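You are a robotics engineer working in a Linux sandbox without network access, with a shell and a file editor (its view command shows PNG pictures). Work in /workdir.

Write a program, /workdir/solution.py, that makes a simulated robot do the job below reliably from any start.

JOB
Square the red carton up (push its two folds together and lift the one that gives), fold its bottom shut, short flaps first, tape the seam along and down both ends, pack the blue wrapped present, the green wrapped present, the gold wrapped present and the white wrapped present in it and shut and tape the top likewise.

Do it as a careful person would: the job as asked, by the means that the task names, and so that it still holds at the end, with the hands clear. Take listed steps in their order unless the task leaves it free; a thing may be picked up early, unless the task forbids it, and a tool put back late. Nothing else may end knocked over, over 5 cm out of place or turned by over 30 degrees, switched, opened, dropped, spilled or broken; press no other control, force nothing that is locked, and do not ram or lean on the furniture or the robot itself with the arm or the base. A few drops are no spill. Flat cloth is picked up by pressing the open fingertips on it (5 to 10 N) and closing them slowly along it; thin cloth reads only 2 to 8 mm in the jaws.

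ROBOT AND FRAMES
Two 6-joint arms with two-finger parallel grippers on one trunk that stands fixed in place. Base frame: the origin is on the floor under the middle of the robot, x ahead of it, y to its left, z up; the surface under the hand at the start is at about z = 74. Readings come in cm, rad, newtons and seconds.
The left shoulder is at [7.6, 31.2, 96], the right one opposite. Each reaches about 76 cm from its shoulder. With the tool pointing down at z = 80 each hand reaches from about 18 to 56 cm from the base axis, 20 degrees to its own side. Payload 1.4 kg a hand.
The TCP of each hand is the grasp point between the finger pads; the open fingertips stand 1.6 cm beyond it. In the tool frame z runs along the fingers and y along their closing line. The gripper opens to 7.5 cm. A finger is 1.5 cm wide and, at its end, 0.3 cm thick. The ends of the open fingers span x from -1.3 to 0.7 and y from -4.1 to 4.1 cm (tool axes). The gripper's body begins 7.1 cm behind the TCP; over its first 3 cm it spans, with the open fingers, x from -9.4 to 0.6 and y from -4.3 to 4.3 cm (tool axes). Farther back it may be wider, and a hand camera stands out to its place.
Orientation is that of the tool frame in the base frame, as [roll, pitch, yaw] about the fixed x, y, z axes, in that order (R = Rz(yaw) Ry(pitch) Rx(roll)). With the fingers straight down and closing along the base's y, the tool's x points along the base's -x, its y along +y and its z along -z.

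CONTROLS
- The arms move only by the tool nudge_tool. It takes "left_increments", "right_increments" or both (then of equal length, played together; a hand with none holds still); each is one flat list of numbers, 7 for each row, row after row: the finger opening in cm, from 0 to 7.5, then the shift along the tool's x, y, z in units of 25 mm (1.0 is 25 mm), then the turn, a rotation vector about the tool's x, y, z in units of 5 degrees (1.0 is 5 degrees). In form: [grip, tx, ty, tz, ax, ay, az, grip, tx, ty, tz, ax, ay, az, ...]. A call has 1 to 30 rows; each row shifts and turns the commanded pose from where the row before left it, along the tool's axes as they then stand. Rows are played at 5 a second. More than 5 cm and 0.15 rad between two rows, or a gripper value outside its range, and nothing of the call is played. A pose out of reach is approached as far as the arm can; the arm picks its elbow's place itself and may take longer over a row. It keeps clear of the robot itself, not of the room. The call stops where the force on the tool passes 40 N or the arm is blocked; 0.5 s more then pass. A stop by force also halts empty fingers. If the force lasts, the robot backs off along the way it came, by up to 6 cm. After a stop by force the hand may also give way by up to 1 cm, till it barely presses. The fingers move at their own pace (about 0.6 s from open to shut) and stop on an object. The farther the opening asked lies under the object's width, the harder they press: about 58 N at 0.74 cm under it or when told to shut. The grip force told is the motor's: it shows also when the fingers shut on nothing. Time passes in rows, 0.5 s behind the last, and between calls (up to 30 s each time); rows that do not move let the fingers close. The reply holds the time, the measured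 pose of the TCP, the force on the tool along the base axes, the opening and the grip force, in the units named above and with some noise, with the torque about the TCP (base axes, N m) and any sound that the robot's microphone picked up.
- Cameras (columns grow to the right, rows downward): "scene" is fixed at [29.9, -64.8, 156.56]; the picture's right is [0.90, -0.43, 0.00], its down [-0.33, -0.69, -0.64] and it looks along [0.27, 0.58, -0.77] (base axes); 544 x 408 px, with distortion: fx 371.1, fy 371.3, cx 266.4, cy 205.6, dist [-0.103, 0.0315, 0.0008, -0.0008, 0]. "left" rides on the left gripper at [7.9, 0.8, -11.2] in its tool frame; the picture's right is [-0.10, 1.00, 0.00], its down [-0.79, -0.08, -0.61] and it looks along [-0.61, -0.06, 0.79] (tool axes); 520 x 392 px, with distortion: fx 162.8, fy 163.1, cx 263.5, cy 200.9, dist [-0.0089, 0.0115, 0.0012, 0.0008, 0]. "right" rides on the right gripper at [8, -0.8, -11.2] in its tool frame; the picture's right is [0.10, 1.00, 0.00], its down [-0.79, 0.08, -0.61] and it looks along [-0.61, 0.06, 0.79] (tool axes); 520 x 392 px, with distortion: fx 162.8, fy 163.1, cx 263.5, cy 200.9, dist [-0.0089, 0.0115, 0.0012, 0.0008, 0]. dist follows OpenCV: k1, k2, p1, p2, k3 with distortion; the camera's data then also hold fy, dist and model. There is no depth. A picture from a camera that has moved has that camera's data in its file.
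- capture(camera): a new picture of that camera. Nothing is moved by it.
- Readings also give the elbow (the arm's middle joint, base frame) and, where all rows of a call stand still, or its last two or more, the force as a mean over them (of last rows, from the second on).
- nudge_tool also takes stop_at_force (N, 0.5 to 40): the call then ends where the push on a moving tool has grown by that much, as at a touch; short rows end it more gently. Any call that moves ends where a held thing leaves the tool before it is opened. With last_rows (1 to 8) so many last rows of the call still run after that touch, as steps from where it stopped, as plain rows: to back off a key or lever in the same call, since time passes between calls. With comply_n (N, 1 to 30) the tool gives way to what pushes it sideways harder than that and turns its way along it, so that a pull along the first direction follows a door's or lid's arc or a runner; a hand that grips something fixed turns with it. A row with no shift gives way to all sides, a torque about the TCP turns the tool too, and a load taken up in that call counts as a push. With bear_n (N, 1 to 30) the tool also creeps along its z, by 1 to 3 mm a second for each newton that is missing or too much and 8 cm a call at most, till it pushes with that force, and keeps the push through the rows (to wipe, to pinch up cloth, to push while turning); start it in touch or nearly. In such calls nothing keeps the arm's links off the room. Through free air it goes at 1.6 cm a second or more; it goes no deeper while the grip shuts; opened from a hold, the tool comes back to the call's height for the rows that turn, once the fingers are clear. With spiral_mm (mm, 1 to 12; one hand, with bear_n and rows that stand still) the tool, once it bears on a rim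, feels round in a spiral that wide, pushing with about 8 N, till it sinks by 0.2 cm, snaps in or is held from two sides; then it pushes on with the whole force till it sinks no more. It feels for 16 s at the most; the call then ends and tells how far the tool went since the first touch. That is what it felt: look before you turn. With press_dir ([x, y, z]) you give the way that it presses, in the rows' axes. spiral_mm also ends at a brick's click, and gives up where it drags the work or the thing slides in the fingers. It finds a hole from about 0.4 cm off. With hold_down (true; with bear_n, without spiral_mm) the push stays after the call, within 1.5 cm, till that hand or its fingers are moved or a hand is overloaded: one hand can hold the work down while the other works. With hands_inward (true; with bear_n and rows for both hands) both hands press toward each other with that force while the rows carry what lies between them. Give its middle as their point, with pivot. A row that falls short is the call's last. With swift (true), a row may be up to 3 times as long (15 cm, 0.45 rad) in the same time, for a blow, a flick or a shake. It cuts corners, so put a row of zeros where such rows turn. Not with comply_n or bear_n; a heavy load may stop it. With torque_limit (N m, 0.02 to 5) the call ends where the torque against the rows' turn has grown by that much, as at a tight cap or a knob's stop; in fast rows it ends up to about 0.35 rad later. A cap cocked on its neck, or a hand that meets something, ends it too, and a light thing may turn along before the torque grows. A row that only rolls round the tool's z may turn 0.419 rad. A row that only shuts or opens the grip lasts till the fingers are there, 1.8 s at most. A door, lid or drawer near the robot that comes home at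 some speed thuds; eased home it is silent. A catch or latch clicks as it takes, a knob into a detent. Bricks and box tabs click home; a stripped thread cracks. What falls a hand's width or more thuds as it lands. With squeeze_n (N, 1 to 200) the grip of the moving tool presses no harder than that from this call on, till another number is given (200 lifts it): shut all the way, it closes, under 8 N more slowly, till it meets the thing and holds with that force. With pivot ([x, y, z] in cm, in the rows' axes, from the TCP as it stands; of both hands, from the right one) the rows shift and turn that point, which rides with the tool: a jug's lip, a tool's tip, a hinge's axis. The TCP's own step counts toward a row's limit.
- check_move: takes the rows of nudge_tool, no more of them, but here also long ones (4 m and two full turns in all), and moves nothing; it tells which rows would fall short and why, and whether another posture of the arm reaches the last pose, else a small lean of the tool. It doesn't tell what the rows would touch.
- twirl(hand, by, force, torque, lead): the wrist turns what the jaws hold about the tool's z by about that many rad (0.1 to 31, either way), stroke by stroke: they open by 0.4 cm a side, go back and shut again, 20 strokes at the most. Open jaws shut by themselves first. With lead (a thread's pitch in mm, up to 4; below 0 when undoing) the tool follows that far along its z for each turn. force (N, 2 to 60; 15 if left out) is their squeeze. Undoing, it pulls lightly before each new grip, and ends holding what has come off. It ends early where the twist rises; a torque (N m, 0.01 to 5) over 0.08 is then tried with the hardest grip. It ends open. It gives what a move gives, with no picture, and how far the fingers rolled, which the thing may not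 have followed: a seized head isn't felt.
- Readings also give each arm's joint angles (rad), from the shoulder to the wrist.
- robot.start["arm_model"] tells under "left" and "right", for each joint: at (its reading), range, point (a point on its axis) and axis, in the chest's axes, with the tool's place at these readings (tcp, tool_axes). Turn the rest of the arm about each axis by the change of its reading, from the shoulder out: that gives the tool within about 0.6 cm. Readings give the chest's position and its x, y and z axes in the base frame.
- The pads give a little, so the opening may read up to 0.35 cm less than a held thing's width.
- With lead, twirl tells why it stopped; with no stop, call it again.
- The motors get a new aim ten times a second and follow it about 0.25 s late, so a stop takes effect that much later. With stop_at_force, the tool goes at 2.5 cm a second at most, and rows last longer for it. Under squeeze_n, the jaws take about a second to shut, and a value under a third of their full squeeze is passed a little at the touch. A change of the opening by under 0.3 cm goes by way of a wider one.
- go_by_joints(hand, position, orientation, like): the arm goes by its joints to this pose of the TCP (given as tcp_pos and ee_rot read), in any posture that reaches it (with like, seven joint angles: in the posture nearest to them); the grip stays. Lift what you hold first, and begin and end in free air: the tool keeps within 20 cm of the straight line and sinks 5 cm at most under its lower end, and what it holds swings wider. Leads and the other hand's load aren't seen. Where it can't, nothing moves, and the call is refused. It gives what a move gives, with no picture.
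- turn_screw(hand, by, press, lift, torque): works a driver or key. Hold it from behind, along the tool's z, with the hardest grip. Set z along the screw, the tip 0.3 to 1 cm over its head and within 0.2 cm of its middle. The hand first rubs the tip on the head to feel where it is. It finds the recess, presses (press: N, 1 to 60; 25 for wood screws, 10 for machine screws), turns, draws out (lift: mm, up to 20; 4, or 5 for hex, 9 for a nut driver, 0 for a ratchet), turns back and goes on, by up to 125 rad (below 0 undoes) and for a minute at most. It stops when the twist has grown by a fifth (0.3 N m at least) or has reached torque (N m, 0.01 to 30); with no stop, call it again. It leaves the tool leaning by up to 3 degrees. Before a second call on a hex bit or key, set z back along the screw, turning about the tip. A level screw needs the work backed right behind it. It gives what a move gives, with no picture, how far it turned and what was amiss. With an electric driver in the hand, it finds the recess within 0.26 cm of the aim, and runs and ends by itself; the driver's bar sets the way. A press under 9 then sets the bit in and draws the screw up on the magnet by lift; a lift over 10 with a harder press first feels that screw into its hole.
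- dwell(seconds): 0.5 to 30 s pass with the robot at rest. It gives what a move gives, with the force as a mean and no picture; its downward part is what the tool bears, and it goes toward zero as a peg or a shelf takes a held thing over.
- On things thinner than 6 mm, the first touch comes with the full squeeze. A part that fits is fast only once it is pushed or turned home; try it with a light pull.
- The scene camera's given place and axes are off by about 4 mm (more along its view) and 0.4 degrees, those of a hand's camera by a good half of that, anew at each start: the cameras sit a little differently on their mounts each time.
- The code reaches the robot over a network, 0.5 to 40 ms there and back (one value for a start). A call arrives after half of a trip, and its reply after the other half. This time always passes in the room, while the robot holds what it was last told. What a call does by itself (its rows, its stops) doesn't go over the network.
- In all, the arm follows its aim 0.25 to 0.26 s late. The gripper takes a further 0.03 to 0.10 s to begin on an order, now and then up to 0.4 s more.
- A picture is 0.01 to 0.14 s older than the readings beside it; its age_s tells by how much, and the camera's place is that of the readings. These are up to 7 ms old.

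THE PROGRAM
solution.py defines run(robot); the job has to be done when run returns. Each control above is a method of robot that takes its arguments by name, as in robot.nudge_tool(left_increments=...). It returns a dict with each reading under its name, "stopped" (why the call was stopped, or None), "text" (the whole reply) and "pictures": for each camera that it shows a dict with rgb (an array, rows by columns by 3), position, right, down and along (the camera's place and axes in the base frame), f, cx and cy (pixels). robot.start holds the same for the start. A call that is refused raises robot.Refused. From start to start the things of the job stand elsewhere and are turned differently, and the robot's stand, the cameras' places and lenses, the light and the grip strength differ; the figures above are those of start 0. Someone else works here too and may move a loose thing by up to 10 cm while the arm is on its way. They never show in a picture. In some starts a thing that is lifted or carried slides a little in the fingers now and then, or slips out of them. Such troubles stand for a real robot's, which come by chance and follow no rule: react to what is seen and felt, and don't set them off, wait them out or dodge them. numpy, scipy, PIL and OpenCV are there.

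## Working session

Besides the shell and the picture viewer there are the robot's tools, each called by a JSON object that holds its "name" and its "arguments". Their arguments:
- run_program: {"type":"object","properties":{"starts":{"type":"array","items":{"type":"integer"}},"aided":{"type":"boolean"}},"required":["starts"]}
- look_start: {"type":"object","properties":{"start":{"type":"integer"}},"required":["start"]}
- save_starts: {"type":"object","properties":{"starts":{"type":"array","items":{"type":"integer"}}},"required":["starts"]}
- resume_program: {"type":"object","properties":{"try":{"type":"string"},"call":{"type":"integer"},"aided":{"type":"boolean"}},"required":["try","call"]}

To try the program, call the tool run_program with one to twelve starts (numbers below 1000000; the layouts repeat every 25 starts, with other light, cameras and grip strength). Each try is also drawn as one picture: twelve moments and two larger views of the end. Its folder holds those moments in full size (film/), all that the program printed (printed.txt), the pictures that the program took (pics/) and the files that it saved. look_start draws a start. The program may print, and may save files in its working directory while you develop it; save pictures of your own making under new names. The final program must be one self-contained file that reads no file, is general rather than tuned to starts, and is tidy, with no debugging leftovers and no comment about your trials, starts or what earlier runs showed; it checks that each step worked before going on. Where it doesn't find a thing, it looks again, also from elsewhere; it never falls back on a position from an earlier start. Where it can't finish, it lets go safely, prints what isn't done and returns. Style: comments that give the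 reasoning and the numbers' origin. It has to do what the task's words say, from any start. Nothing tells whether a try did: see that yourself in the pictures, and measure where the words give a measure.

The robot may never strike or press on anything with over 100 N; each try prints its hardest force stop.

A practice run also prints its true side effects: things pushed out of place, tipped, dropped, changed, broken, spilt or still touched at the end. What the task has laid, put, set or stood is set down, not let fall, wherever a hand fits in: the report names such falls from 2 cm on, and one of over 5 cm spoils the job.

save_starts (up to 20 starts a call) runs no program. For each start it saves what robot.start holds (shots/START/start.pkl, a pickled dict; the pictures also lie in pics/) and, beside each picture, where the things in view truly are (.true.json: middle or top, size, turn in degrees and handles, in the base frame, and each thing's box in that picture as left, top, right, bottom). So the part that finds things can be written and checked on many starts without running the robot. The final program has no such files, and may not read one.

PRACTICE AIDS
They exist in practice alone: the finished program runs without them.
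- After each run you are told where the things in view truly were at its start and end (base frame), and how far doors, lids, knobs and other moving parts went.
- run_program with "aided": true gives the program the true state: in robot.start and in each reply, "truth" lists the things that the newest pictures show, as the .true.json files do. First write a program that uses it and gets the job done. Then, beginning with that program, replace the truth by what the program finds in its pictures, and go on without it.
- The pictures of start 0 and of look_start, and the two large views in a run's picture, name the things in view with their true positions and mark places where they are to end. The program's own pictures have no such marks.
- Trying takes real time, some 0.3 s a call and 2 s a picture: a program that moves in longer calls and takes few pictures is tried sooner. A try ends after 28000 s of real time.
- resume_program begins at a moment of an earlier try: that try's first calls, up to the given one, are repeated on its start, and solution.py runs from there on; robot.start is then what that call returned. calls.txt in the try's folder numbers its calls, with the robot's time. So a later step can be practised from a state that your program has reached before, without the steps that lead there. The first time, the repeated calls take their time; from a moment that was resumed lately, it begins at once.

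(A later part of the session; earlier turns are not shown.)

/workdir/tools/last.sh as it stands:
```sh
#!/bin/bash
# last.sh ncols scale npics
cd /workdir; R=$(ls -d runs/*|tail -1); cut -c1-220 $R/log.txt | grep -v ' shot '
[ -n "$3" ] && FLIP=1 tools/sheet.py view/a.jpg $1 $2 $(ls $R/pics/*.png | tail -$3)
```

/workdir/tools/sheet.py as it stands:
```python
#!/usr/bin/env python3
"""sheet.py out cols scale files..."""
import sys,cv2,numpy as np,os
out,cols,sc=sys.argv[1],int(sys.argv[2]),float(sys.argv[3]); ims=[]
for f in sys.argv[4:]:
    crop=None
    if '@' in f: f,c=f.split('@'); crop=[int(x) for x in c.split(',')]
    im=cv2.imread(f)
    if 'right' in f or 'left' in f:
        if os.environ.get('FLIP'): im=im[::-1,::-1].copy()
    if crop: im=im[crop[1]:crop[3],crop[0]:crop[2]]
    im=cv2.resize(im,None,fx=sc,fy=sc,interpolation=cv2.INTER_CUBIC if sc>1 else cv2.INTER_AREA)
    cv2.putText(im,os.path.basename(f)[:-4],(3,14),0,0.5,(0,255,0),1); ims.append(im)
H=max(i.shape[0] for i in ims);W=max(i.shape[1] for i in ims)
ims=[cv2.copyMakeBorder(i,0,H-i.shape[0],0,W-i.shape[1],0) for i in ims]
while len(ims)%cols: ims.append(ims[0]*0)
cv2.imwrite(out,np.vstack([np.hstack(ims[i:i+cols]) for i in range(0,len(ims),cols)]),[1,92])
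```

```bash
cd /workdir && cat src/c_see.py
```

```text
# ---------------------------------------------------------------- seeing

# Tints against the table (see View), and how far from each a pixel still counts for it.
COLOURS = dict(table=(0, 0, -.03, .2), red=(.85, .2, 0, .55), blue=(-.25, .85, -.15, .6), green=(-.7, .1, -.1, .5),
               gold=(-.05, -.28, .06, .27), white=(-.17, .3, .1, .25), steel=(-.6, .8, -.1, .45), orange=(.22, -.4, -.05, .32))


class View:
    """A picture without its lens distortion, and the camera that took it."""

    def __init__(self, picture, pivot=None):
        self.arm = None
        self.focal = np.array([picture['f'], picture.get('fy', picture['f'])])
        self.middle = np.array([picture['cx'], picture['cy']])
        K = np.array([[self.focal[0], 0, self.middle[0]], [0, self.focal[1], self.middle[1]], [0, 0, 1]])
        dist = np.array(picture.get('dist', np.zeros(5)), float)
        rgb = np.ascontiguousarray(picture['rgb'])
        self.rgb = cv2.undistort(rgb, K, dist).astype(np.float32)
        self.open = cv2.undistort(np.full(rgb.shape[:2], 255, np.uint8), K, dist) == 255
        self.place = np.array(picture['position'], float)
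        self.axes = np.column_stack([picture[k] for k in ('right', 'down', 'along')])
        # A hand's camera is off its reading by a shift and a turn about the TCP, the fixed one by much less.
        self.pivot = self.place if pivot is None else pivot
        self.doubt = np.repeat([.4, .4] if pivot is None else [.5, 3.], 3)
        self.error = np.zeros(6)
        # Colours as log ratios to green, which shade does not change.
        logs = np.log(cv2.GaussianBlur(self.rgb, (0, 0), .7) + 2)
        self.red, self.blue, self.light = logs[..., 0] - logs[..., 1], logs[..., 2] - logs[..., 1], np.exp(logs.max(-1))
        # The bright wood of the table is the reference against colour cast and exposure.
        colour = np.stack([self.red, self.blue, .3 * logs.max(-1)], -1)
        wood = colour[self.open & (abs(self.red - .25) < .15) & (abs(self.blue + .45) < .15) & (self.light > 100)]
        self.tint = colour - (np.median(wood, 0) if len(wood) > 2000 else [.25, -.45, 1.52])

    def camera(self, error=None):
        error = self.error if error is None else error
        turn = rot(error[3:], 1)
        return self.pivot + error[:3] + turn @ (self.place - self.pivot), turn @ self.axes

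    def project(self, points, error=None):
        place, axes = self.camera(error)
        local = (points - place) @ axes
        return self.middle + self.focal * local[..., :2] / np.maximum(local[..., 2:], 1e-3)

    def rays(self, pixels):
        flat = (pixels - self.middle) / self.focal
        return np.concatenate([flat, np.ones_like(flat[..., :1])], -1) @ self.camera()[1].T

    def on_level(self, pixels, z):
        place, rays = self.camera()[0], self.rays(pixels)
        return place + rays * (z - place[2]) / np.minimum(rays[..., 2:], -1e-3)

    def read(self, image, pixels):
        """The image at these pixels; zero outside."""
        u, v = np.moveaxis(np.clip(pixels + 1.5, 0, np.array(image.shape[1::-1]) + 1).astype(int), -1, 0)
        return np.pad(image, [(1, 1)] * 2 + [(0, 0)] * (image.ndim - 2))[v, u]

    def cover(self, centres, radii):
        """Leaves out what these balls may hide."""
        place = self.camera()[0]
        small = np.moveaxis(np.mgrid[:self.open.shape[0]:4, :self.open.shape[1]:4][::-1], 0, -1) + 1.5
        way = norm(centres - place)
        hidden = (unit(self.rays(small)) @ (centres - place).T > np.sqrt(np.maximum(way ** 2 - radii ** 2, 0))).any(-1)
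        self.open &= ~np.kron(hidden, np.ones((4, 4), bool))[:self.open.shape[0], :self.open.shape[1]]

    def hide(self, points, by=2):
        """Leaves out the convex hull of these points."""
        place, axes = self.camera()
        if ((points - place) @ axes[:, 2]).min() > .5:
            hull = cv2.convexHull(self.project(points).round().astype(np.int32))
            self.open &= ~grow(cv2.fillConvexPoly(np.zeros(self.open.shape, np.uint8), hull, 1), by)

    def likeness(self, name):
        """From 1 at this colour down to -1 well away from it; 0 where the view is not open."""
        *colour, radius = COLOURS[name]
        return np.clip(2 - 2 * norm(self.tint - colour) / radius, -1, 1) * self.open

    def carton_mask(self):
        """Red, without ribbons and the small pictures on the leaflet."""
        _, labels, stats, _ = cv2.connectedComponentsWithStats(grow(shrink(self.red > .8, 1), 1).astype(np.uint8))
        areas = np.r_[0, stats[1:, cv2.CC_STAT_AREA]]
        return (areas > .12 * areas.max())[labels]

    def border(self, mask):
        """Points on the border of a mask, set onto the steepest change of colour, with their outward normals."""
        v, u = np.nonzero(mask & ~shrink(mask, 1) & shrink(self.open, 3))
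        soft = cv2.GaussianBlur(mask.astype(np.float32), (0, 0), 1.8)
        normals = -unit(np.stack([np.gradient(soft, axis=a)[v, u] for a in (1, 0)], -1) + 1e-9)
        steps = np.arange(-2, 4.1, .5)
        line = np.stack([u, v], -1)[:, None] + normals[:, None] * col(steps)
        colours = np.stack([map_coordinates(self.rgb[..., c], line.T[::-1], order=1, mode='nearest').T for c in range(3)], -1)
        change = norm(np.diff(colours, axis=1)) ** 3 + 1e-9
        return line[:, 0] + normals * col(change @ (steps[:-1] + 2.25) / change.sum(1)), normals


def shrink(mask, by):
    return cv2.erode(mask.astype(np.uint8), np.ones((2 * by + 1,) * 2), borderValue=0) > 0


def grow(mask, by):
    return cv2.dilate(mask.astype(np.uint8), np.ones((2 * by + 1,) * 2)) > 0


def hits(solid, origin, rays):
    """Which rays meet a solid: boxes given as centres, axes and half sizes."""
    centres, axes, half = solid
    start, way = np.einsum('bi,bij->bj', origin - centres, axes), np.einsum('ni,bij->nbj', rays, axes) + 1e-12
    near, far = (-start - np.sign(way) * half) / way, (-start + np.sign(way) * half) / way
    return (np.maximum(near.max(-1), 0) < far.min(-1)).any(-1)


def edge_marks(solid, spacing):
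    """Marks along the boxes' edges: which box, where in it (-1 to 1), and along which of its axes."""
    marks = []
    for box, half in enumerate(solid[2]):
        for axis in np.nonzero(half > .5)[0]:
            count = int(2 * half[axis] / spacing) + 1
            marks += [(box, *np.roll([(2 * k + 1) / count - 1, a, b], axis), axis)
                      for k in range(count) for a in (-1, 1) for b in (-1, 1)]
    marks = np.array(marks)
    return marks[:, 0].astype(int), marks[:, 1:4], marks[:, 4].astype(int)


def marked(solid, box, where):
    return solid[0][box] + np.einsum('nij,nj->ni', solid[1][box], where * solid[2][box])


def outline(view, solid, marks):
    """The marks that lie on the solid's outline in open parts of the picture, with their outward normals."""
    box, where, axis = marks
    points, place = marked(solid, box, where), view.camera()[0]
    pixels = view.project(points)
    seen = np.nonzero(view.read(view.open, pixels))[0]
    along = view.project(points + .05 * solid[1][box, :, axis])[seen] - pixels[seen]
    normals = unit(along[:, ::-1] * [1, -1] + 1e-12)
    sides = [hits(solid, place, view.rays(pixels[seen] + s * normals)) for s in (-.4, .4)]
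    edge = sides[0] != sides[1]
    return seen[edge], (normals * col(2. * sides[0] - 1))[edge]


def fit(shape, guess, doubt, views, borders, spacing=1.2, reach=14):
    """Fits the outline of shape(numbers), and the cameras' errors, to borders in the pictures.

    Returns the numbers and, for each view, the share of the outline that has found a border.
    """
    guess, doubt = np.array(guess, float), np.array(doubt, float)
    free = np.nonzero(doubt)[0]
    numbers, marks = guess.copy(), edge_marks(shape(guess), spacing)
    spread = np.concatenate([doubt[free]] + [view.doubt for view in views])
    before = np.concatenate([guess[free]] + [view.error for view in views])
    # A border that runs across the outline counts as 40 pixels away.
    trees = [cKDTree(np.c_[points, 28 * normals]) for points, normals in borders]
    for scale in np.r_[np.geomspace(reach, 1.5, 9), 1.5, 1.5]:
        solid = shape(numbers)
        varied = [shape(numbers + .02 * np.eye(len(guess))[k]) for k in free]
        now = np.concatenate([numbers[free]] + [view.error for view in views])
        rows, misses, shares = [np.diag(1 / spread)], [(before - now) / spread], []
        for k, (view, (points, _), tree) in enumerate(zip(views, borders, trees)):
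            on, normals = outline(view, solid, marks)
            shares.append((0, len(on)))
            if len(on) == 0 or len(points) == 0:
                continue
            box, where = marks[0][on], marks[1][on]
            spots = marked(solid, box, where)
            pixels = view.project(spots)
            gap = points[tree.query(np.c_[pixels, 28 * normals])[1]] - pixels
            moved = np.tile(pixels, (len(now), 1, 1))
            for j, other in enumerate(varied):
                moved[j] = view.project(marked(other, box, where))
            for j in range(6):
                moved[len(free) + 6 * k + j] = view.project(spots, view.error + .02 * np.eye(6)[j])
            # Neighbouring marks err alike, so each counts as good to only three times the scale.
            weight = 1 / (1 + (norm(gap) / (1.5 * scale)) ** 2) / (2 * scale ** .5)
            rows.append(((moved - pixels) * normals).sum(-1).T / .02 * col(weight))
            misses.append((gap * normals).sum(-1) * weight)
            shares[-1] = (norm(gap) < 2.5).sum(), len(on)
        step = np.linalg.lstsq(np.vstack(rows), np.concatenate(misses), rcond=None)[0]
        numbers[free] += step[:len(free)]
        for view, change in zip(views, step[len(free):].reshape(-1, 6)):
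            view.error = view.error + change
    return numbers, np.array(shares)


def patch(middle, first, second, colour, spacing=.7):
    """Marks (place, normal, colour, area) on a rectangle with these half sides; it faces first x second."""
    counts = [int(2 * norm(side) / spacing) + 1 for side in (first, second)]
    spots = grid(*[(2 * np.arange(n) + 1) / n - 1 for n in counts]) @ [first, second] + middle
    facing = np.cross(first, second)
    return [(*spot, *unit(facing), list(COLOURS).index(colour), 4 * norm(facing) / len(spots)) for spot in spots]


def locate(views, marks, poses, table):
    """The pose (x, y, yaw) on the table, near one of those given, at which coloured marks suit the pictures best."""
    marks = np.random.default_rng(0).permutation(np.array(marks))
    used, colour = np.unique(marks[:, 6].astype(int), return_inverse=True)
    sharp = [np.stack([view.likeness(list(COLOURS)[k]) for k in used], -1).astype(np.float32) for view in views]
    soft = [cv2.GaussianBlur(likeness, (0, 0), 1.2).reshape(likeness.shape) for likeness in sharp]

    def scores(poses, maps, some=slice(None)):
        turns, total = np.swapaxes(rot(Z, poses[:, 2]), 1, 2), 0
        points = marks[some, :3] @ turns + np.c_[poses[:, :2], np.full(len(poses), table)][:, None]
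        for view, likeness in zip(views, maps):
            # A mark counts by the area that it shows to the camera.
            shown = np.maximum(((marks[some, 3:6] @ turns) * unit(view.camera()[0] - points)).sum(-1), 0) * marks[some, 7]
            found = np.take_along_axis(view.read(likeness, view.project(points)), colour[some][None, :, None], -1)
            kinds = np.eye(len(used))[colour[some]]
            sums, areas = (shown * found[..., 0]) @ kinds, shown @ kinds + 1e-9
            # One colour alone is not enough: much in the room is plain white.
            total += sums.sum(-1) / areas.sum(-1) + .5 * np.minimum((sums / areas).min(-1) + .3, 0)
        return total / len(views)

    poses = poses[np.argsort(-scores(poses, soft, slice(48)))[:600]]
    for step, keep in ((.5, 12), (.3, 6), (.15, 3), (.08, 1)):
        best = poses[np.argsort(-scores(poses, soft))[:keep]]
        poses = (best[:, None] + step * grid(*[(-1, 0, 1)] * 2, (-10, -5, 0, 5, 10))).reshape(-1, 3)
    final = scores(poses, sharp)
    return poses[final.argmax()], final.max()


def table_edge(views, inner, outwards):
    """How far the table goes on from a row of points on it: to the first change of tint all along the row, or out of sight."""
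    ways, change, seen = np.arange(0, 30, .25), 0, 0
    for view in views:
        pixels = view.project(inner + col(ways)[:, None] * outwards)
        tints, known = view.read(view.tint, pixels), view.read(view.open, pixels)
        known = known[4:] & known[:-4]
        # The grain changes the tint by about 0.05, the edge by over 0.15 even against a wooden floor.
        change += (np.minimum(norm(tints[4:] - tints[:-4]) / .15, 1) * known).sum(1)
        seen += known.sum(1)
    share = change / (seen + 8)
    first = np.argmax(share > .68)
    return ways[2 + first + share[first:first + 5].argmax()] if share.max() > .68 else ways[np.argmin(seen > 8)]


# ---------------------------------------------------------------- the things
# Size, wrapping and ribbon, in the order in which the job names them.
PRESENTS = dict(blue=((11.5, 5.2, 3.8), 'gold'), green=((8.5, 5.5, 4), 'red'),
                gold=((7, 5, 3.4), 'blue'), white=((7.5, 5.4, 4), 'red'))
RIBBON = .9
LEAFLET = np.array([19.3, 42, 26.5])     # it stands like a tent, with its ridge over the middle
# The gun from the middle of its handle: x towards the roller, y towards the roll, z across.
ROLL, ROLLER, GUN_HALF = np.array([12.4, 2.45, 0]), np.array([23.4, -3.3, 0]), 2.9
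HANDLE, HUB = np.array([6, 1.05, 1.0]), 3.65


def present_marks(name):
    size, ribbon = PRESENTS[name]
    a, b, c = np.diag(size) / 2
    marks = []
    # The ribbon crosses on the top and runs down the middle of each side. It is thin, so it counts double.
    for middle, u, v in ((2 * c, a, b), (c + a, b, c), (c - a, -b, c), (c + b, -a, c), (c - b, a, c)):
        du, dv = unit(u) * RIBBON / 2, unit(v) * RIBBON / 2 * (v is b)
        marks += 2 * (patch(middle, du, v, ribbon, 1) + (patch(middle, u, dv, ribbon, 1) if v is b else []))
        for i, j in grid((-1, 1), (-1, 1)):
            marks += patch(middle + i * (u + du) / 2 + j * (v + dv) / 2, (u - du) / 2, (v - dv) / 2, name, .9)
    return marks


def gun_marks():
    top = 2 * GUN_HALF * Z
    return (patch(Z * (GUN_HALF + HANDLE[2]) + X, X * HANDLE[0], Y * HANDLE[1], 'steel', 1) * 2
            + patch(ROLL + top, 2.6 * X, 2.6 * Y, 'steel', 1)
            + [m for a in range(0, 360, 20) for m in patch(ROLL + top + 4.6 * az(a), .6 * X, .6 * Y, 'orange', 2)])


def leaflet_marks():
    """The white margin along its lower edge, the reddest pictures above that, and table before and beside it."""
    up, half = unit(LEAFLET * [.5, 0, 1]), LEAFLET[1] / 2 * Y
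    return (patch(1.2 * up, up, half, 'white', 1) + patch(-.9 * X, .8 * X, half, 'table', 1)
            + [m for y in (-5.3, -15.8) for m in patch(7.3 * up + y * Y, 2.2 * up, 2.8 * Y, 'red', 1) * 2]
            + [m for s in (1, -1) for m in patch(s * (half + 1.5 * Y) + .5 * X, .5 * X, 1.5 * Y, 'table', 1) * 4])


# ---------------------------------------------------------------- the carton
# Inner half length and width, half heights of the long and the short walls, flap and board, as on the carton.
LONG, SHORT, WALLS, FLAP, BOARD = 11., 8., (5.05, 4.7), 8., .35
STANDING, ON_LONG_WALL, ON_SHORT_WALL = np.eye(3), rot(X, 90), rot(Y, 90)


def carton_solid(numbers, stance, table):
    """The twelve boards. numbers: x, y, yaw, the angle between the walls, four upper and four lower flaps.

    The walls and flaps go round from the long one at -y by way of the short one at +x.
    """
    corners = col([-1, 1, 1, -1]) * LONG * X + col([-1, -1, 1, 1]) * SHORT * az(numbers[3])
    along = unit(np.roll(corners, -1, 0) - corners)
    out, length, height = np.cross(along, Z), np.tile([LONG, SHORT], 2), np.tile(WALLS, 2)
    middle = corners + along * col(length) + out * BOARD / 2
    centres, ups = [middle], [np.tile(Z, (4, 1))]
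    for end, angles in ((Z, numbers[4:8]), (-Z, numbers[8:12])):
        ups.append(end * col(cos(angles)) - out * col(sin(angles)))
        centres.append(middle + end * col(height) + ups[-1] * FLAP / 2)
    ups, along = np.vstack(ups), np.tile(along, (3, 1))
    turn = rot(Z, numbers[2]) @ stance
    centres, axes = np.vstack(centres) @ turn.T, turn @ np.stack([along, np.cross(ups, along), ups], -1)
    half = np.c_[np.r_[length, length - .25, length - .25], [BOARD / 2] * 12, np.r_[height, [FLAP / 2] * 8]]
    lowest = (centres[:, 2] - (abs(axes[:, 2]) * half).sum(-1)).min()
    return centres + [numbers[0], numbers[1], table - lowest], axes, half


class Carton:
    def __init__(self, numbers, stance, table):
        self.numbers, self.stance, self.table = np.array(numbers, float), stance, table
        self.solid = carton_solid(self.numbers, stance, table)
        self.centre, self.yaw, self.rack = self.solid[0][:4].mean(0), self.numbers[2], self.numbers[3]
        self.upper, self.axes = self.numbers[4:8], rot(Z, self.yaw) @ stance
        self.rim = self.centre + WALLS[0] * Z

    def changed(self, pose=None, rack=None, upper=None, lower=None, stance=None):
        numbers = self.numbers.copy()
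        for where, new in ((slice(0, 3), pose), (3, rack), (slice(4, 8), upper), (slice(8, 12), lower)):
            if new is not None:
                numbers[where] = new
        return Carton(numbers, self.stance if stance is None else stance, self.table)

    def at(self, along=0, across=0, above=0):
        """A point from the middle of the standing carton's rim: along the seam, to its left, and upwards."""
        return self.rim + az(self.yaw) * col(along) + az(self.yaw + 90) * col(across) + Z * col(above)

    def boards(self):
        return [Box(centre, axes, 2 * half) for centre, axes, half in zip(*self.solid)]

    def bounds(self):
        corners = (np.vstack([board.corners() for board in self.boards()]) - self.centre) @ self.axes
        return Box(self.centre + self.axes @ (corners.min(0) + corners.max(0)) / 2, self.axes, np.ptp(corners, axis=0))
```

```bash
cd /workdir && cat src/d_job.py src/e_square.py
```

```text
# ---------------------------------------------------------------- what is known of the table

class Job(Bot):
    """The robot and what its pictures have shown of the things."""

    def __init__(self, robot):
        super().__init__(robot)
        self.carton = None
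        self.places = {}                  # x, y and yaw of the presents, the gun and the leaflet
        self.front = None                 # x of the table's front edge

    def spot(self, pose, height=0):
        return X * col(pose[0]) + Y * col(pose[1]) + Z * (self.table + height)

    def expect(self, carton):
        self.carton, self.things['carton'] = carton, [carton.bounds()]

    def note(self, name, pose):
        """Notes where a thing lies, and the boxes that cover it."""
        foot, axes = self.spot(pose), rot(Z, pose[2])
        if name == 'leaflet':
            lean, face = np.degrees(np.arctan2(LEAFLET[0] / 2, LEAFLET[2])), LEAFLET * [.5, 0, 1]
            boxes = [Box(foot + axes @ (face / 2 + 3 * X), axes @ rot(Y, lean), [6 * cos(lean), LEAFLET[1], norm(face) + 2])]
        elif name == 'gun':
            up = GUN_HALF * Z
            parts = [(X + up, 0, 2 * HANDLE), (ROLL + up, 0, [10, 10, 5.8]), (ROLL + up, 45, [10, 10, 5.8]),
                     (mix(ROLL, ROLLER, .7) + up, azimuth(ROLLER - ROLL), [10, 3, 5.8])]
            boxes = [Box(foot + axes @ middle, axes @ rot(Z, yaw), size) for middle, yaw, size in parts]
        else:
            size = PRESENTS[name][0]
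            boxes = [Box(foot + size[2] / 2 * Z, axes, size)]
        self.places[name], self.things[name] = np.array(pose), boxes

    def view(self, arm=None):
        """A picture from a hand's camera, or else the fixed one, without the parts that the robot hides."""
        name = arm.name if arm else 'scene'
        reply = self.robot.capture(camera=name)
        self.state = {**self.state, **reply}
        view = View(reply['pictures'][name], arm.reading()[0] if arm else None)
        if arm:
            p, R = arm.reading()
            half = arm.gap() / 2
            for s in (1, -1):
                finger = [(x, s * (half + y), z) for z, xs, ys in ((1.6, (-1.3, .7), (0, .35)), (-7.1, (-9.4, .7), (0, 2.9)))
                          for x in xs for y in ys]
                view.hide(p + finger @ R.T, 3)
            view.hide(p + grid((-9.4, .8), (-4.8, 4.8), (-7, -10.3)) @ R.T, 3)
            view.hide(p + np.vstack([grid((-4.4, -.3), (-4, 4), (-9, -15.5))]) @ R.T, 3)
            view.arm = arm
            view.error = np.r_[arm.offset / 2, rot(Z, arm.bearing(p)) @ arm.slant]
        for other in (self.left, self.right):
            centres, radii = other.balls(inverse(other.side, *other.pose())[0], other.gap())
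            if other is not arm:
                view.cover(centres, radii + 1.5)
        return view

    def hide_things(self, view, ignore=()):
        for name in self.places:
            if name != 'leaflet' and name not in ignore:
                for box in self.things.get(name, ()):
                    view.hide(box.corners(), 4)

    def match(self, views, guesses, doubt):
        """Fits the carton to pictures, from each guess and then from farther off, as it may have been moved."""
        borders = [view.border(view.carton_mask()) for view in views]
        errors, best = [view.error for view in views], (-1,)
        for stray in (0, 0, 3, 3, 6, 6, 6, 9, 9, 9, 9, 9):
            for guess in guesses:
                start = guess.numbers + stray * np.r_[self.random.normal(0, [.7, .7, 2]), np.zeros(9)]
                for view, error in zip(views, errors):
                    view.error = error
                numbers, shares = fit(lambda n: carton_solid(n, guess.stance, self.table), start,
                                      doubt, views, borders, reach=14 if best[0] < 0 else 30)
                # A guess that puts the outline out of sight gets no credit for it.
                share = shares[:, 0].sum() / (shares[:, 1].sum() + 10)
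                if share > best[0]:
                    best = share, Carton(numbers, guess.stance, self.table), [view.error for view in views], shares
            if best[0] > .72:
                break
            doubt = np.maximum(doubt, np.r_[5, 5, 15, np.zeros(9)])
        for view, error in zip(views, best[2]):
            view.error = error
        return best

    def look(self, *arms, shift=2., rack=3., flaps=4., guesses=()):
        """Finds the carton anew, and with it how far these hands are from their readings. Returns the views."""
        views = [self.view(arm) for arm in (None, *arms)]
        for view in views:
            self.hide_things(view)
        doubt = np.r_[shift, shift, 3 * shift, rack, np.broadcast_to(flaps, 4), np.zeros(4)]
        share, carton, _, shares = self.match(views, [self.carton, *guesses], doubt)
        if share < .5:
            raise Trouble('the carton is not as expected')
        self.expect(carton)
        for view, (found, _) in zip(views[1:], shares[1:]):
            if found > 15:
                view.arm.correct(view.error)
        return views

    def overlook(self, *arms):
        """Takes these hands, or both, out of the way, to where their cameras see the whole table."""
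        places = {self.right: ([32, -38, 106], aim(8, 64)), self.left: ([32, 14, 106], aim(-18, 64))}
        for arm in arms or sorted(places, key=lambda arm: -arm.p[2]):
            arm.at = TIP
            self.travel(arm, np.array(places[arm][0], float), places[arm][1], 0)

    def hover(self, arm, x):
        """Takes the fingertips to x, pointing down as steeply as the arm can, for a look at what lies below."""
        arm.at, dips = TIP, grid(range(66, 25, -5))
        heading = .7 * arm.bearing(x)
        dip = self.choose(arm, dips, lambda dip: [(x, aim(heading, dip))], 0, cost=-dips[:, 0] / 40)[0]
        self.travel(arm, x, aim(heading, dip), 0)

    def until_still(self, name='carton'):
        """Repeats an approach that ends with a look, till the thing lies where the hand was aimed. Someone may move it."""
        for _ in range(4):
            before = self.carton.numbers[:3] if name == 'carton' else self.places[name]
            yield
            change = (self.carton.numbers[:3] if name == 'carton' else self.places[name]) - before
            if norm(change[:2]) < 2.5 and abs(wrap(change[2], 180)) < 10:
                return
        raise Trouble('the %s does not lie still' % name)

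    def find(self, name, views, near=None):
        """Looks for a present or the gun, all over the table or near a place. Tells whether it was found."""
        gun = name == 'gun'
        yaws = np.arange(-90, 90, 9) if gun else np.arange(0, 180, 20)
        if near is None:
            poses = grid(np.arange(self.front + 2, 76, 1 + gun), np.arange(-80, -10, 2) if gun else np.arange(-30, 42), yaws)
        else:
            poses = grid(np.arange(-13, 14) + near[0], np.arange(-13, 14) + near[1], yaws)
        for view in views:
            for box in self.things['carton'] + self.things['leaflet']:
                view.hide(box.corners())
        found = [locate([view], gun_marks() if gun else present_marks(name), poses, self.table) for view in views]
        pose, score = max(found, key=lambda one: one[1])
        if score > (.5 if gun else .22):
            self.note(name, pose)
        return score > (.5 if gun else .22)


def flat_carton(job, views):
    """Finds the flat carton. Its slits, 16 cm from one fold and 22 from the other, tell which way round it lies."""
    guesses = []
    for view in views[1:]:
        red = view.on_level(np.argwhere(view.carton_mask())[:, ::-1], job.table + 1)
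        if len(red) > 500:
            middle, (a, b), yaw = cv2.minAreaRect(red[:, :2].astype(np.float32))
            guesses.append(Carton([*middle, wrap(yaw + 90 * (b > a) + 90, 180) - 90, 2] + [0] * 8, ON_LONG_WALL, job.table))
    doubt = np.r_[5, 5, 20, np.zeros(9)]
    share, carton = job.match(views, guesses, doubt)[:2] if guesses else (0, None)
    if share < .6:
        raise Trouble('the flat carton is not to be seen')

    def slit(along):
        spots = grid(along + np.arange(-1.4, 1.5, .2), np.r_[-12:-5.5:.5, 6:12.5:.5], [0]) @ rot(Z, carton.yaw).T
        depth = 0
        for view in views:
            pixels = view.project(job.spot(carton.numbers, 1.2) + spots)
            light = view.read(view.light * view.open, pixels).reshape(15, -1)
            depth += ((1 - light.min(0) / (np.median(light, 0) + 1)) * light.all(0)).sum()
        return depth

    if slit(LONG - SHORT) > slit(SHORT - LONG):
        carton = job.match(views, [carton.changed(carton.numbers[:3] + [0, 0, 180])], doubt)[1]
    job.expect(carton)
    for view in views[1:]:
        view.arm.correct(view.error)


def survey(job):
    """Finds the carton, the presents, the gun, the leaflet and the table's edges."""
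    left, right = job.left, job.right
    job.things = {'unseen': [Box([50, -20, job.table], np.eye(3), [60, 140, 24])]}
    job.overlook()
    views = [job.view(arm) for arm in (None, left, right)]
    flat_carton(job, views)
    job.note('leaflet', locate(views, leaflet_marks(), grid(range(50, 96), range(-54, 10, 3), range(-36, 37, 3)), job.table)[0])
    for view in views:
        view.hide(job.carton.bounds().corners(), 3)
    x, y = job.carton.centre[:2]
    job.front = x - 6 - table_edge(views[1:], grid([x - 6], np.arange(-30, 36) + y, [job.table]), -X)
    # Closer looks, and from other places as long as something is missing.
    missing, seen = ['gun', *PRESENTS], {left: [views[1]], right: [views[2]]}
    for x, aside in ((41, 0), (50, 12), (30, 10), (48, -6), (40, 20), (30, -8)):
        for arm, y, names in ((right, -50 - aside / 2, ['gun']), (left, 4 + aside, list(PRESENTS))):
            if set(names) & set(missing):
                job.hover(arm, np.array([x, y, job.table + 26]))
                seen[arm].append(job.look(arm, shift=.2, rack=0, flaps=0)[1])
                missing = [name for name in missing if name not in names or not job.find(name, seen[arm])]
    if missing:
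        raise Trouble('not found: ' + ', '.join(missing))
    del job.things['unseen']
    for view in seen[left]:
        job.hide_things(view)
    side = max(job.places[name][1] for name in PRESENTS)
    side += table_edge(seen[left], grid(np.arange(4, 48) + job.front, [side], [job.table]), Y)
    # Beside the table stands a sideboard, a hand's width higher and with tall things on it; to the right is a wall.
    job.things['room'] = [Box([70, side + 23, job.table], np.eye(3), [60, 40, 18]),
                          Box([75, side + 37, job.table], np.eye(3), [50, 40, 64]),
                          Box([50, side - 125, job.table], np.eye(3), [140, 40, 200])]


# ---------------------------------------------------------------- squaring up
FOLD = LONG + SHORT                       # from the middle of the flat carton to a fold
FLAT = np.array([FOLD + .2, WALLS[0] + FLAP])


def footprint_room(job, poses, half, ignore=()):
    """How far a rectangle on the table, at each of these poses, keeps from the things."""
    rim = np.vstack([grid(np.linspace(-1, 1, 13), (-1, 1), [0]), grid((-1, 1), np.linspace(-1, 1, 9), [0])]) * [*half, 0]
    turns, middles = rot(Z, poses[:, 2]), job.spot(poses.T, 2)[:, None]
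    room = np.full(len(poses), 20.)
    for box in job.boxes(('carton', *ignore)):
        inside = abs((box.centre - middles) @ turns)[:, 0, :2] - half
        room = np.minimum(room, np.minimum(box.distance(middles + rim @ np.swapaxes(turns, 1, 2)).min(1), inside.max(1) + 20 * (inside.max(1) > 0)))
    return room


def at_fold(job, arm, pose, along, lean, angles):
    """A hand's fingertips at its fold, as the right fold rises about the crease 16 cm from it.

    The fingers slope by 40 degrees: upright ones would load the wrist too much at the 13 N that start the creases.
    """
    e, t = az(pose[2]), az(pose[2] + 90)
    R = frame(arm.side * e * np.tan(np.radians(40)) - Z + t * col(lean), -t)
    middle = job.spot(pose, BOARD) + t * col(along)
    if arm is job.left:
        return [(middle - (FOLD + .25 + 1.2) * e, R)]
    return [(middle + (LONG - SHORT) * e + (2 * SHORT + .5 + 1.2 * (a == 0)) * (e * cos(a) + Z * sin(a)), R) for a in angles]


FOLD_HOLDS = grid((-3.5, -2, 0, 2, 3.5), (.15, .35))
FOLD_COST = .03 * abs(FOLD_HOLDS[:, 0] + 1) + .5 * FOLD_HOLDS[:, 1]


def squaring_score(job, poses):
    """How well the flat carton could be squared at each of these poses."""
    score = np.minimum(footprint_room(job, poses, FLAT) + .6, (poses[:, 0] - 9 - job.front) / 2)
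    alive = score > 0
    for arm in (job.left, job.right):
        ways = at_fold(job, arm, poses[alive].T[..., None], *FOLD_HOLDS.T, (0, 60, 130))
        rating = job.rate(arm, [(x + Z * .6, R) for x, R in ways], .4, ('carton', 'arm'), .6)
        score[alive] = np.minimum(score[alive], (rating - FOLD_COST + FOLD_COST.min()).max(1))
    # The squared tube is then clamped from both sides, which suits the arms best straight ahead of them.
    tube = job.spot(poses.T) - SHORT * az(poses[:, 2])
    return score - (np.maximum(abs(tube[:, :2] - [42, -10]) - [5, 6], 0) / 10).sum(1) - np.maximum(abs(wrap(poses[:, 2] + 92)) - 12, 0) / 25


def drag_way(job):
    """Poses by which the flat carton gets to a good place for squaring, clear of the things."""
    now = job.carton.numbers[:3]
    axes = [np.arange(-12, 13) * 1.5, np.arange(-16, 17) * 1.5, wrap(-90 - now[2]) // 12 * 6 + np.arange(-20, 21) * 6]
    poses, shape = now + grid(*axes), [len(axis) for axis in axes]
    room = np.minimum(footprint_room(job, poses, FLAT), poses[:, 0] - 6 - job.front)
    toll = (1 + 4 * np.maximum(2 - room, 0) ** 2).reshape(shape)
    cost = np.where((poses == now).all(1), 0, np.inf).reshape(shape)
    steps = generate_binary_structure(3, 3)
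    for _ in range(60):
        for around, length in ((generate_binary_structure(3, 1), 1), (generate_binary_structure(3, 2), 1.4), (steps, 1.7)):
            cost = np.minimum(cost, minimum_filter(cost, footprint=around, mode='nearest') + length * toll)
    good = np.nonzero((room > 0) & (abs(wrap(poses[:, 2] + 90)) < 32))[0]
    merit = squaring_score(job, poses[good]) - .006 * cost.ravel()[good]
    way = [np.array(np.unravel_index(good[merit.argmax()], shape))]
    while cost[tuple(way[0])] > 0:
        moves = grid(*[(-1, 0, 1)] * 3).astype(int)
        near = np.clip(way[0] + moves, 0, np.array(shape) - 1)
        way.insert(0, near[np.argmin(cost[tuple(near.T)] + np.where(moves.any(1), .99 * norm(moves), 1e9) * toll[tuple(way[0])])])
    return poses[np.ravel_multi_index(np.array(way).T, shape)]


def drag(job, way):
    """Drags the flat carton under two fingertips. Only steep ones grip it better than the table does."""
    spots = grid(np.linspace(-16, 16, 9), (-10, -5, 0, 5, 10))
    options = np.array([(*spot, heading, dip) for spot in spots for heading in (-30, 0, 30) for dip in (62, 70, 80)])

    def track(arm, u, v, heading, dip):
        points = [job.spot(pose, 1.1) + az(pose[2]) * col(u) + az(pose[2] + 90) * col(v) for pose in way]
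        return [(x, aim(arm.bearing(x) + heading, dip)) for x in points]

    merits = []
    for arm in (job.left, job.right):
        poses = track(arm, *options.T)
        rating = job.rate(arm, [(x + Z, R) for x, R in poses[::3] + poses[-1:]], 0, ('carton', 'arm'), 1)
        merits.append((np.minimum(rating, .5) + options[:, 3] / 60 - abs(options[:, 2]) / 600).reshape(len(spots), -1))
    # The farther apart, the better they turn it; the left one has to stay left of the other, and the middle between.
    ends = [np.array([x for x, _ in track(job.left, *spots.T, 0, 90)])[k] for k in (0, -1)]
    apart = np.minimum(*[norm(x[:, None] - x) * ((x[:, None] - x)[..., 1] > 8) for x in ends])
    pairs = np.minimum(merits[0].max(1)[:, None], merits[1].max(1)) + np.minimum(apart, 28) / 25 - norm(spots[:, None] + spots) / 60
    tracks = {arm: track(arm, *options.reshape(len(spots), -1, 4)[k, merit[k].argmax()])
              for arm, merit, k in zip((job.left, job.right), merits, np.unravel_index(pairs.argmax(), pairs.shape))}
    for arm, poses in tracks.items():
        job.travel(arm, poses[0][0] + 4 * Z, poses[0][1], 0)
    job.move({arm: [Aim(*poses[0], force=-Z), Aim(force=-3.5 * Z)] for arm, poses in tracks.items()}, 1)
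    # The soft arms would trail by over 1 cm, so they lead with the table's friction.
    job.move({arm: [Aim(x, R, force=1.5 * (x - before) / max(norm(x - before), .7) - 3.5 * Z)
                    for (before, _), (x, R) in zip(poses, poses[1:])] for arm, poses in tracks.items()}, .8)
    job.move({arm: [Aim(arm.point()), Aim(arm.point() + 12 * Z, aim(arm.bearing(arm.p), 52))] for arm in tracks}, 2)
    job.expect(job.carton.changed(way[-1]))
    job.look(job.left, job.right, shift=4, rack=0, flaps=0)


def lay_out(job):
    """Drags the flat carton to where both hands get at its folds, unless it lies well."""
    for _ in range(8):
        now = squaring_score(job, job.carton.numbers[None, :3])[0]
        if now > .6:
            return
        way = drag_way(job)
        if squaring_score(job, way[-1:])[0] < now + .25:
            return
        drag(job, way[:9])


def square(job):
    """Pushes the folds together, lifts the right one, and bends the tube past square so that it stays so."""
    left, right = job.left, job.right
    holds, gaps = {}, {left: 0, right: .75}          # the right fold nests in the slot between the fingertips
    for _ in job.until_still():
        lay_out(job)
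        for arm in gaps:
            arm.at = TIP
            holds[arm] = job.choose(arm, FOLD_HOLDS, lambda *hold: [(x + .6 * Z, R) for x, R in at_fold(
                job, arm, job.carton.numbers, *hold, (0, 60, 130))], .4, ('carton', 'arm'), FOLD_COST, .6)
            x, R = at_fold(job, arm, job.carton.numbers, *holds[arm], [0])[0]
            job.travel(arm, x + 8 * Z, R, gaps[arm])
        job.look(left, right, shift=.5, rack=0, flaps=0)
    e = az(job.carton.yaw)
    starts = {arm: at_fold(job, arm, job.carton.numbers, *holds[arm], [0])[0] for arm in gaps}
    job.move({arm: [Aim(x + 1.5 * Z, R)] for arm, (x, R) in starts.items()}, 1.5)
    job.move({arm: [Aim(x, force=-2 * Z)] for arm, (x, R) in starts.items()}, .6)
    job.move({arm: [Aim(arm.point() + 1.2 * arm.side * e, force=arm.side * e - Z)] for arm in gaps}, .2)

    def push(force, x, step=1.):
        if not job.move({left: [Aim(force=force * e - 3 * Z)], right: [Aim(x, force=-force * e)]}, step):
            raise Trouble('the folds do not give')

    job.move({left: [Aim(force=7 * e - 3 * Z)], right: [Aim(force=-7 * e - Z)]}, .5)
    fold = right.point()
    hinge = fold - (2 * SHORT + .4) * e
    for force in range(7, 23, 3):
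        push(force, fold + 2.5 * Z, .5)
        if (fold - right.point()) @ e > 2.2:
            raise Trouble('the fingers slipped off the fold')
        if (right.point() - fold)[2] > 1.9:
            break

    def arc(angle, out=0.):
        return hinge + (2 * SHORT + out) * (e * cos(angle) + Z * sin(angle))

    for angle, force in ((20, 9), (30, 6), (45, 4), (60, 3), (70, 3)):
        push(force, arc(angle, .3))
        if norm(right.point() - hinge) < 2 * SHORT - 2.5:
            raise Trouble('the fingers slipped off the fold')
    # The jaws now straddle the rising corner and press it down, which pins the tube while the left hand leaves.
    inward = right.R[:, 2]
    right.move(arc(75) + inward, grip=3, force=3 * inward, step=.4)
    right.move(arc(88) + inward, force=-2 * e - 5 * Z, step=1)
    job.move({left: [Aim(left.aimed() - 2 * e + 6 * Z), Aim(left.aimed() - 10 * e + 16 * Z)]}, 2)
    # The creases spring back by 60 degrees, or by 45 once they have been held bent for a while; beyond 135 the flaps jam.
    job.move({right: [Aim(arc(angle) + inward, force=-e - 4 * Z) for angle in (100, 112, 124, 132)]}, 1)
    job.wait(10)
    job.move({right: [Aim(arc(angle) + inward * depth) for angle, depth in ((117, .5), (102, .5), (90, .5), (80, -1), (75, -4), (75, -9))]}, 1)
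    middle = hinge - LONG * e
    flat, pose = job.carton, [*(job.carton.centre + (middle - job.carton.centre) @ e * e)[:2], job.carton.yaw]
    job.expect(flat.changed(pose, 86))
    job.overlook()
    job.look(left, right, rack=15, flaps=0, guesses=[flat.changed(pose, 50), flat])
    if job.carton.rack < 76:
        raise Trouble('the carton did not stay square')


# ---------------------------------------------------------------- turning and swivelling

def turn_over(job, axis, angle, goal):
    """Clamps the carton between the open fingertips of both hands and turns it a quarter about one of its own axes."""
    hands, gap, force = (job.left, job.right), 6, 8
    half = (LONG if axis is X else SHORT) + BOARD

    def stage(t):
        """The carton on its way. It is lifted by just 2 cm, so that it could not fall far."""
        u = np.clip((t - .12) / .76, 0, 1)
        now = job.carton.numbers[:3]
        return job.carton.changed(mix(now, goal, u), stance=rot(axis, angle * u) @ job.carton.stance), u, min(2, 17 * t, 17 - 17 * t)

    def clamp(arm, t, bearing, first, last, face, back=0):
        carton, u, lift = stage(t)
        leftwards = rot(Z, carton.yaw) @ axis
        leftwards = leftwards * np.sign(leftwards[1])
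        # The fingers lean off the clamp's axis in a direction that turns with the carton.
        swing = bearing + angle * u * (rot(Z, carton.yaw) @ axis @ leftwards)
        lean, slope = rot(leftwards, swing) @ np.cross(leftwards, Z), mix(first, last, u)
        z = -arm.side * leftwards * col(cos(slope)) + lean * col(sin(slope))
        return carton.centre + lift * Z + arm.side * leftwards * (half + .3 + back), frame(z, lean * col(face)), -arm.side * leftwards

    ways, options = {}, grid(range(-90, 200, 10), range(5, 50, 10), range(5, 50, 10), (1, -1))
    for _ in job.until_still():
        for arm in hands:
            arm.at = TIP
            ways[arm] = job.choose(arm, options, lambda *way: [clamp(arm, t, *way, back) for t, back in (
                (0, 3), (0, 0), (.12, 0), (.3, 0), (.5, 0), (.7, 0), (.88, 0), (1, 0), (1, 3))], gap, ('carton', 'arm'), room=1.5)
            job.travel(arm, *clamp(arm, 0, *ways[arm], 4)[:2], gap)
        job.look(*hands, shift=.7, flaps=0)

    def go(stages, step):
        aims = {arm: [] for arm in hands}
        for arm in hands:
            for t, back, push in stages:
                x, R, inward = clamp(arm, t, *ways[arm], back)
                aims[arm].append(Aim(x - .3 * Z * (t == 1), R, gap, push * inward))
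        if not job.move(aims, step):
            raise Trouble('the hands were stopped while turning the carton')

    go([(0, 2, 0)], 1.5)
    go([(0, 0, 0), (0, 0, 2), (0, 0, force)], .5)
    go([(t, 0, force) for t in np.linspace(.12, .88, 11)], 1.3)
    go([(1, 0, force), (1, 0, 0), (1, 1.5, 0), (1, 4, 0)], .7)
    before = job.carton
    job.expect(stage(1)[0])
    job.look(*hands, flaps=0, guesses=[before])
    if not np.allclose(job.carton.stance, rot(axis, angle) @ before.stance):
        raise Trouble('the carton did not turn')


def swivel(job, goal):
    """Pinches a standing long flap and slides the carton to the goal, whichever way round suits the arm."""
    arm = job.right

    def pinch(t, along, lean, face, side, other_way, above=0):
        start = job.carton.numbers[:3]
        turn = wrap(goal[2] - start[2], 180)
        yaw = start[2] + t * (turn - 180 * np.sign(turn) * other_way)
        z = -Z * col(cos(lean)) - az(yaw) * col(sin(lean))
        point = job.spot(mix(start, goal, t), job.carton.rim[2] - job.table + FLAP - 2.2 + above)
        return point + az(yaw) * col(along) + (SHORT + BOARD / 2) * az(yaw + 90 * side), frame(z, np.cross(az(yaw + 90 * face), z))

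    arm.at, options = TIP, grid((-6, -3, 0, 3, 6), range(-60, 61, 10), (1, -1), (1, -1), (0, 1))
    job.overlook(job.left)
    for _ in job.until_still():
        hold = job.choose(arm, options, lambda *hold: [pinch(t, *hold, above) for t, above in (
            (0, 6), (0, 0), (.25, 0), (.5, 0), (.75, 0), (1, 0), (1, 6))], 5, ('carton',), abs(options) @ [.02, .002, 0, 0, .05])
        job.travel(arm, *pinch(0, *hold, 6), 5)
        job.look(arm, shift=.7)
    arm.move(*pinch(0, *hold, 3))
    arm.move(*pinch(0, *hold), step=1)
    arm.move(grip=0)
    job.move({arm: [pinch(t, *hold) for t in np.linspace(.1, 1, 10)]}, 1.5)
    arm.move(grip=4)
    arm.move(*pinch(1, *hold, 7), step=1.5)
    job.expect(job.carton.changed(goal))
    job.look(arm)
```

{"name": "resume_program", "arguments": {"try": "046_start113", "call": 88, "aided": true}}

```text
start 113: the program ran to its end; ended at 177 s after 12 calls; force stops 0; side effects: gift carton left bottom is still touched; gift carton right bottom is still touched; picture: runs/049_start113/film.png
truly, at the start (base frame, cm): wrapped present middle [41.9, 3.3, 75.9], turned -7.0 degrees; red carton inside top [42.3, -13.9, 82.3], turned -84.0 degrees; wrapped present middle [38.7, 16.1, 76.0], turned 124.0 degrees; wrapped present middle [63.2, 6.8, 75.7], turned -67.0 degrees; wrapped present middle [53.8, 6.9, 76.0], turned -3.0 degrees; red carton left bottom flap middle [37.7, -11.4, 74.8], turned to 0.0 degrees (shut 90.0, open 0.0); red carton front bottom flap middle [37.7, -14.4, 74.2], turned to 0.0 degrees (shut 90.0, open 0.0); red carton back bottom flap middle [39.4, -30.3, 75.1], turned to 0.0 degrees (shut 90.0, open 0.0); red carton left wall middle [46.4, -10.4, 74.8], turned to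 2.0 degrees (shut 90.0, open 0.0); red carton back wall middle [48.5, -29.3, 75.1], turned to 178.0 degrees (shut 90.0, open 0.0); red carton left top flap middle [55.1, -9.5, 74.8], turned to 0.0 degrees (shut 90.0, open 0.0); red carton front top flap middle [55.8, -12.5, 74.2], turned to 0.0 degrees (shut 90.0, open 0.0); red carton back top flap middle [57.5, -28.4, 75.1], turned to 0.0 degrees (shut 90.0, open 0.0)
truly, at the end (base frame, cm): red carton middle [48.1, -12.1, 87.1], turned 167.0 degrees; wrapped present middle [41.9, 4.8, 75.9], turned -4.0 degrees; wrapped present middle [38.7, 16.1, 76.0], turned 124.0 degrees; wrapped present middle [63.2, 6.8, 75.7], turned -67.0 degrees; wrapped present middle [53.8, 6.9, 76.0], turned -3.0 degrees; red carton right bottom flap middle [36.4, -18.1, 95.1], turned to 35.7 degrees (shut 90.0, open 0.0); red carton left bottom flap middle [54.2, -21.4, 95.4], turned to 29.0 degrees (shut 90.0, open 0.0); red carton right wall middle [34.2, -17.2, 87.1], turned to 80.9 degrees (shut 90.0, open 0.0); red carton left wall middle [56.0, -22.2, 87.1], turned to 80.9 degrees (shut 90.0, open 0.0); red carton back bottom flap middle [42.1, -27.6, 96.3], turned to -3.8 degrees (shut 90.0, open 0.0); red carton front bottom flap middle [48.1, -11.9, 96.3], turned to -2.5 degrees (shut 90.0, open 0.0); red carton back wall middle [42.1, -27.3, 87.1], turned to 99.1 degrees (shut 90.0, open 0.0); red carton right top flap middle [34.2, -17.2, 78.4], turned to 0.0 degrees (shut 90.0, open 0.0); red carton front top flap middle [48.1, -12.1, 78.0], turned to 0.6 degrees (shut 90.0, open 0.0); carton leaflet middle [83.4, -9.6, 87.3], turned -78.0 degrees; blue tape gun middle [54.3, -56.7, 76.9], turned 30.0 degrees
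truly, parts that move: red carton left bottom flap turns from 90 (shut) to 0 (open) degrees: 0 at the start, 0 to 29 on the way, 29 at the end; red carton front bottom flap turns from 90 (shut) to 0 (open) degrees: 0 at the start, -2.5 to 0 on the way, -2.5 at the end; red carton back bottom flap turns from 90 (shut) to 0 (open) degrees: 0 at the start, -3.8 to 0 on the way, -3.8 at the end; red carton left wall turns from 90 (shut) to 0 (open) degrees: 2 at the start, 2 to 91.5 on the way, 80.9 at the end; red carton back wall turns from 90 (shut) to 0 (open) degrees: 178 at the start, 88.5 to 178 on the way, 99.1 at the end; red carton left top flap turns from 90 (shut) to 0 (open) degrees: 0 at the start, 0 to 1.4 on the way, 1.4 at the end; red carton front top flap turns from 90 (shut) to 0 (open) degrees: 0 at the start, 0 to 0.6 on the way, 0.6 at the end; red carton back top flap turns from 90 (shut) to 0 (open) degrees: 0 at the start, 0 to 0.2 on the way, 0.2 at the end
```

```bash
cd /workdir && tools/last.sh 3 0.9 3; ls runs | tail -5
```

```text
== end 88 t159
== shut 88 t159
   pick __init__ right 0.50 [80. 30. 75.]
   pick __init__ left 1.00 [20. 25. 55.]
93 see 44.4,-19.3,87.0/-8 r92 f0,1,4,0 q0.72 108/131 17/36 84/113 r 0.1,0.0,-0.4,-2.9,0.0,0.7 l -0.1,0.4,-0.1,2.0,1.2,-3.0 T 44.8,-19.0,87.1/172 r92  
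      r th -0 got 2 r 6.4 M 27/5
      l th -0 got -1 r 6.5 M 27/9
95 T 44.5,-19.0,87.1/172 r88 lb4
      r th 17 got 23 r 5.6 M 27/20
      l th 17 got 14 r 6.4 M 27/31
96 T 45.2,-19.6,87.1/169 r80 lb18 rb13
      r th 38 got 22 r 5.6 M 18/26
      l th 38 got 31 r 6.2 M 31/45
97 T 45.2,-19.6,87.1/168 r80 bb-3 lb21 rb31
      r th 38 got 27 r 5.5 M 31/34
      l th 38 got 34 r 6.2 M 47/52
98 T 45.1,-19.7,87.1/168 r81 bb-4 lb25 rb34
      r th 38 got 31 r 5.4 M 38/36
      l th 38 got 35 r 6.2 M 53/55
99 T 45.1,-19.7,87.1/167 r81 bb-4 lb29 rb36
TROUBLE a flap does not fold
045_start113
046_start113
047_start113
048_start113
049_start113
```

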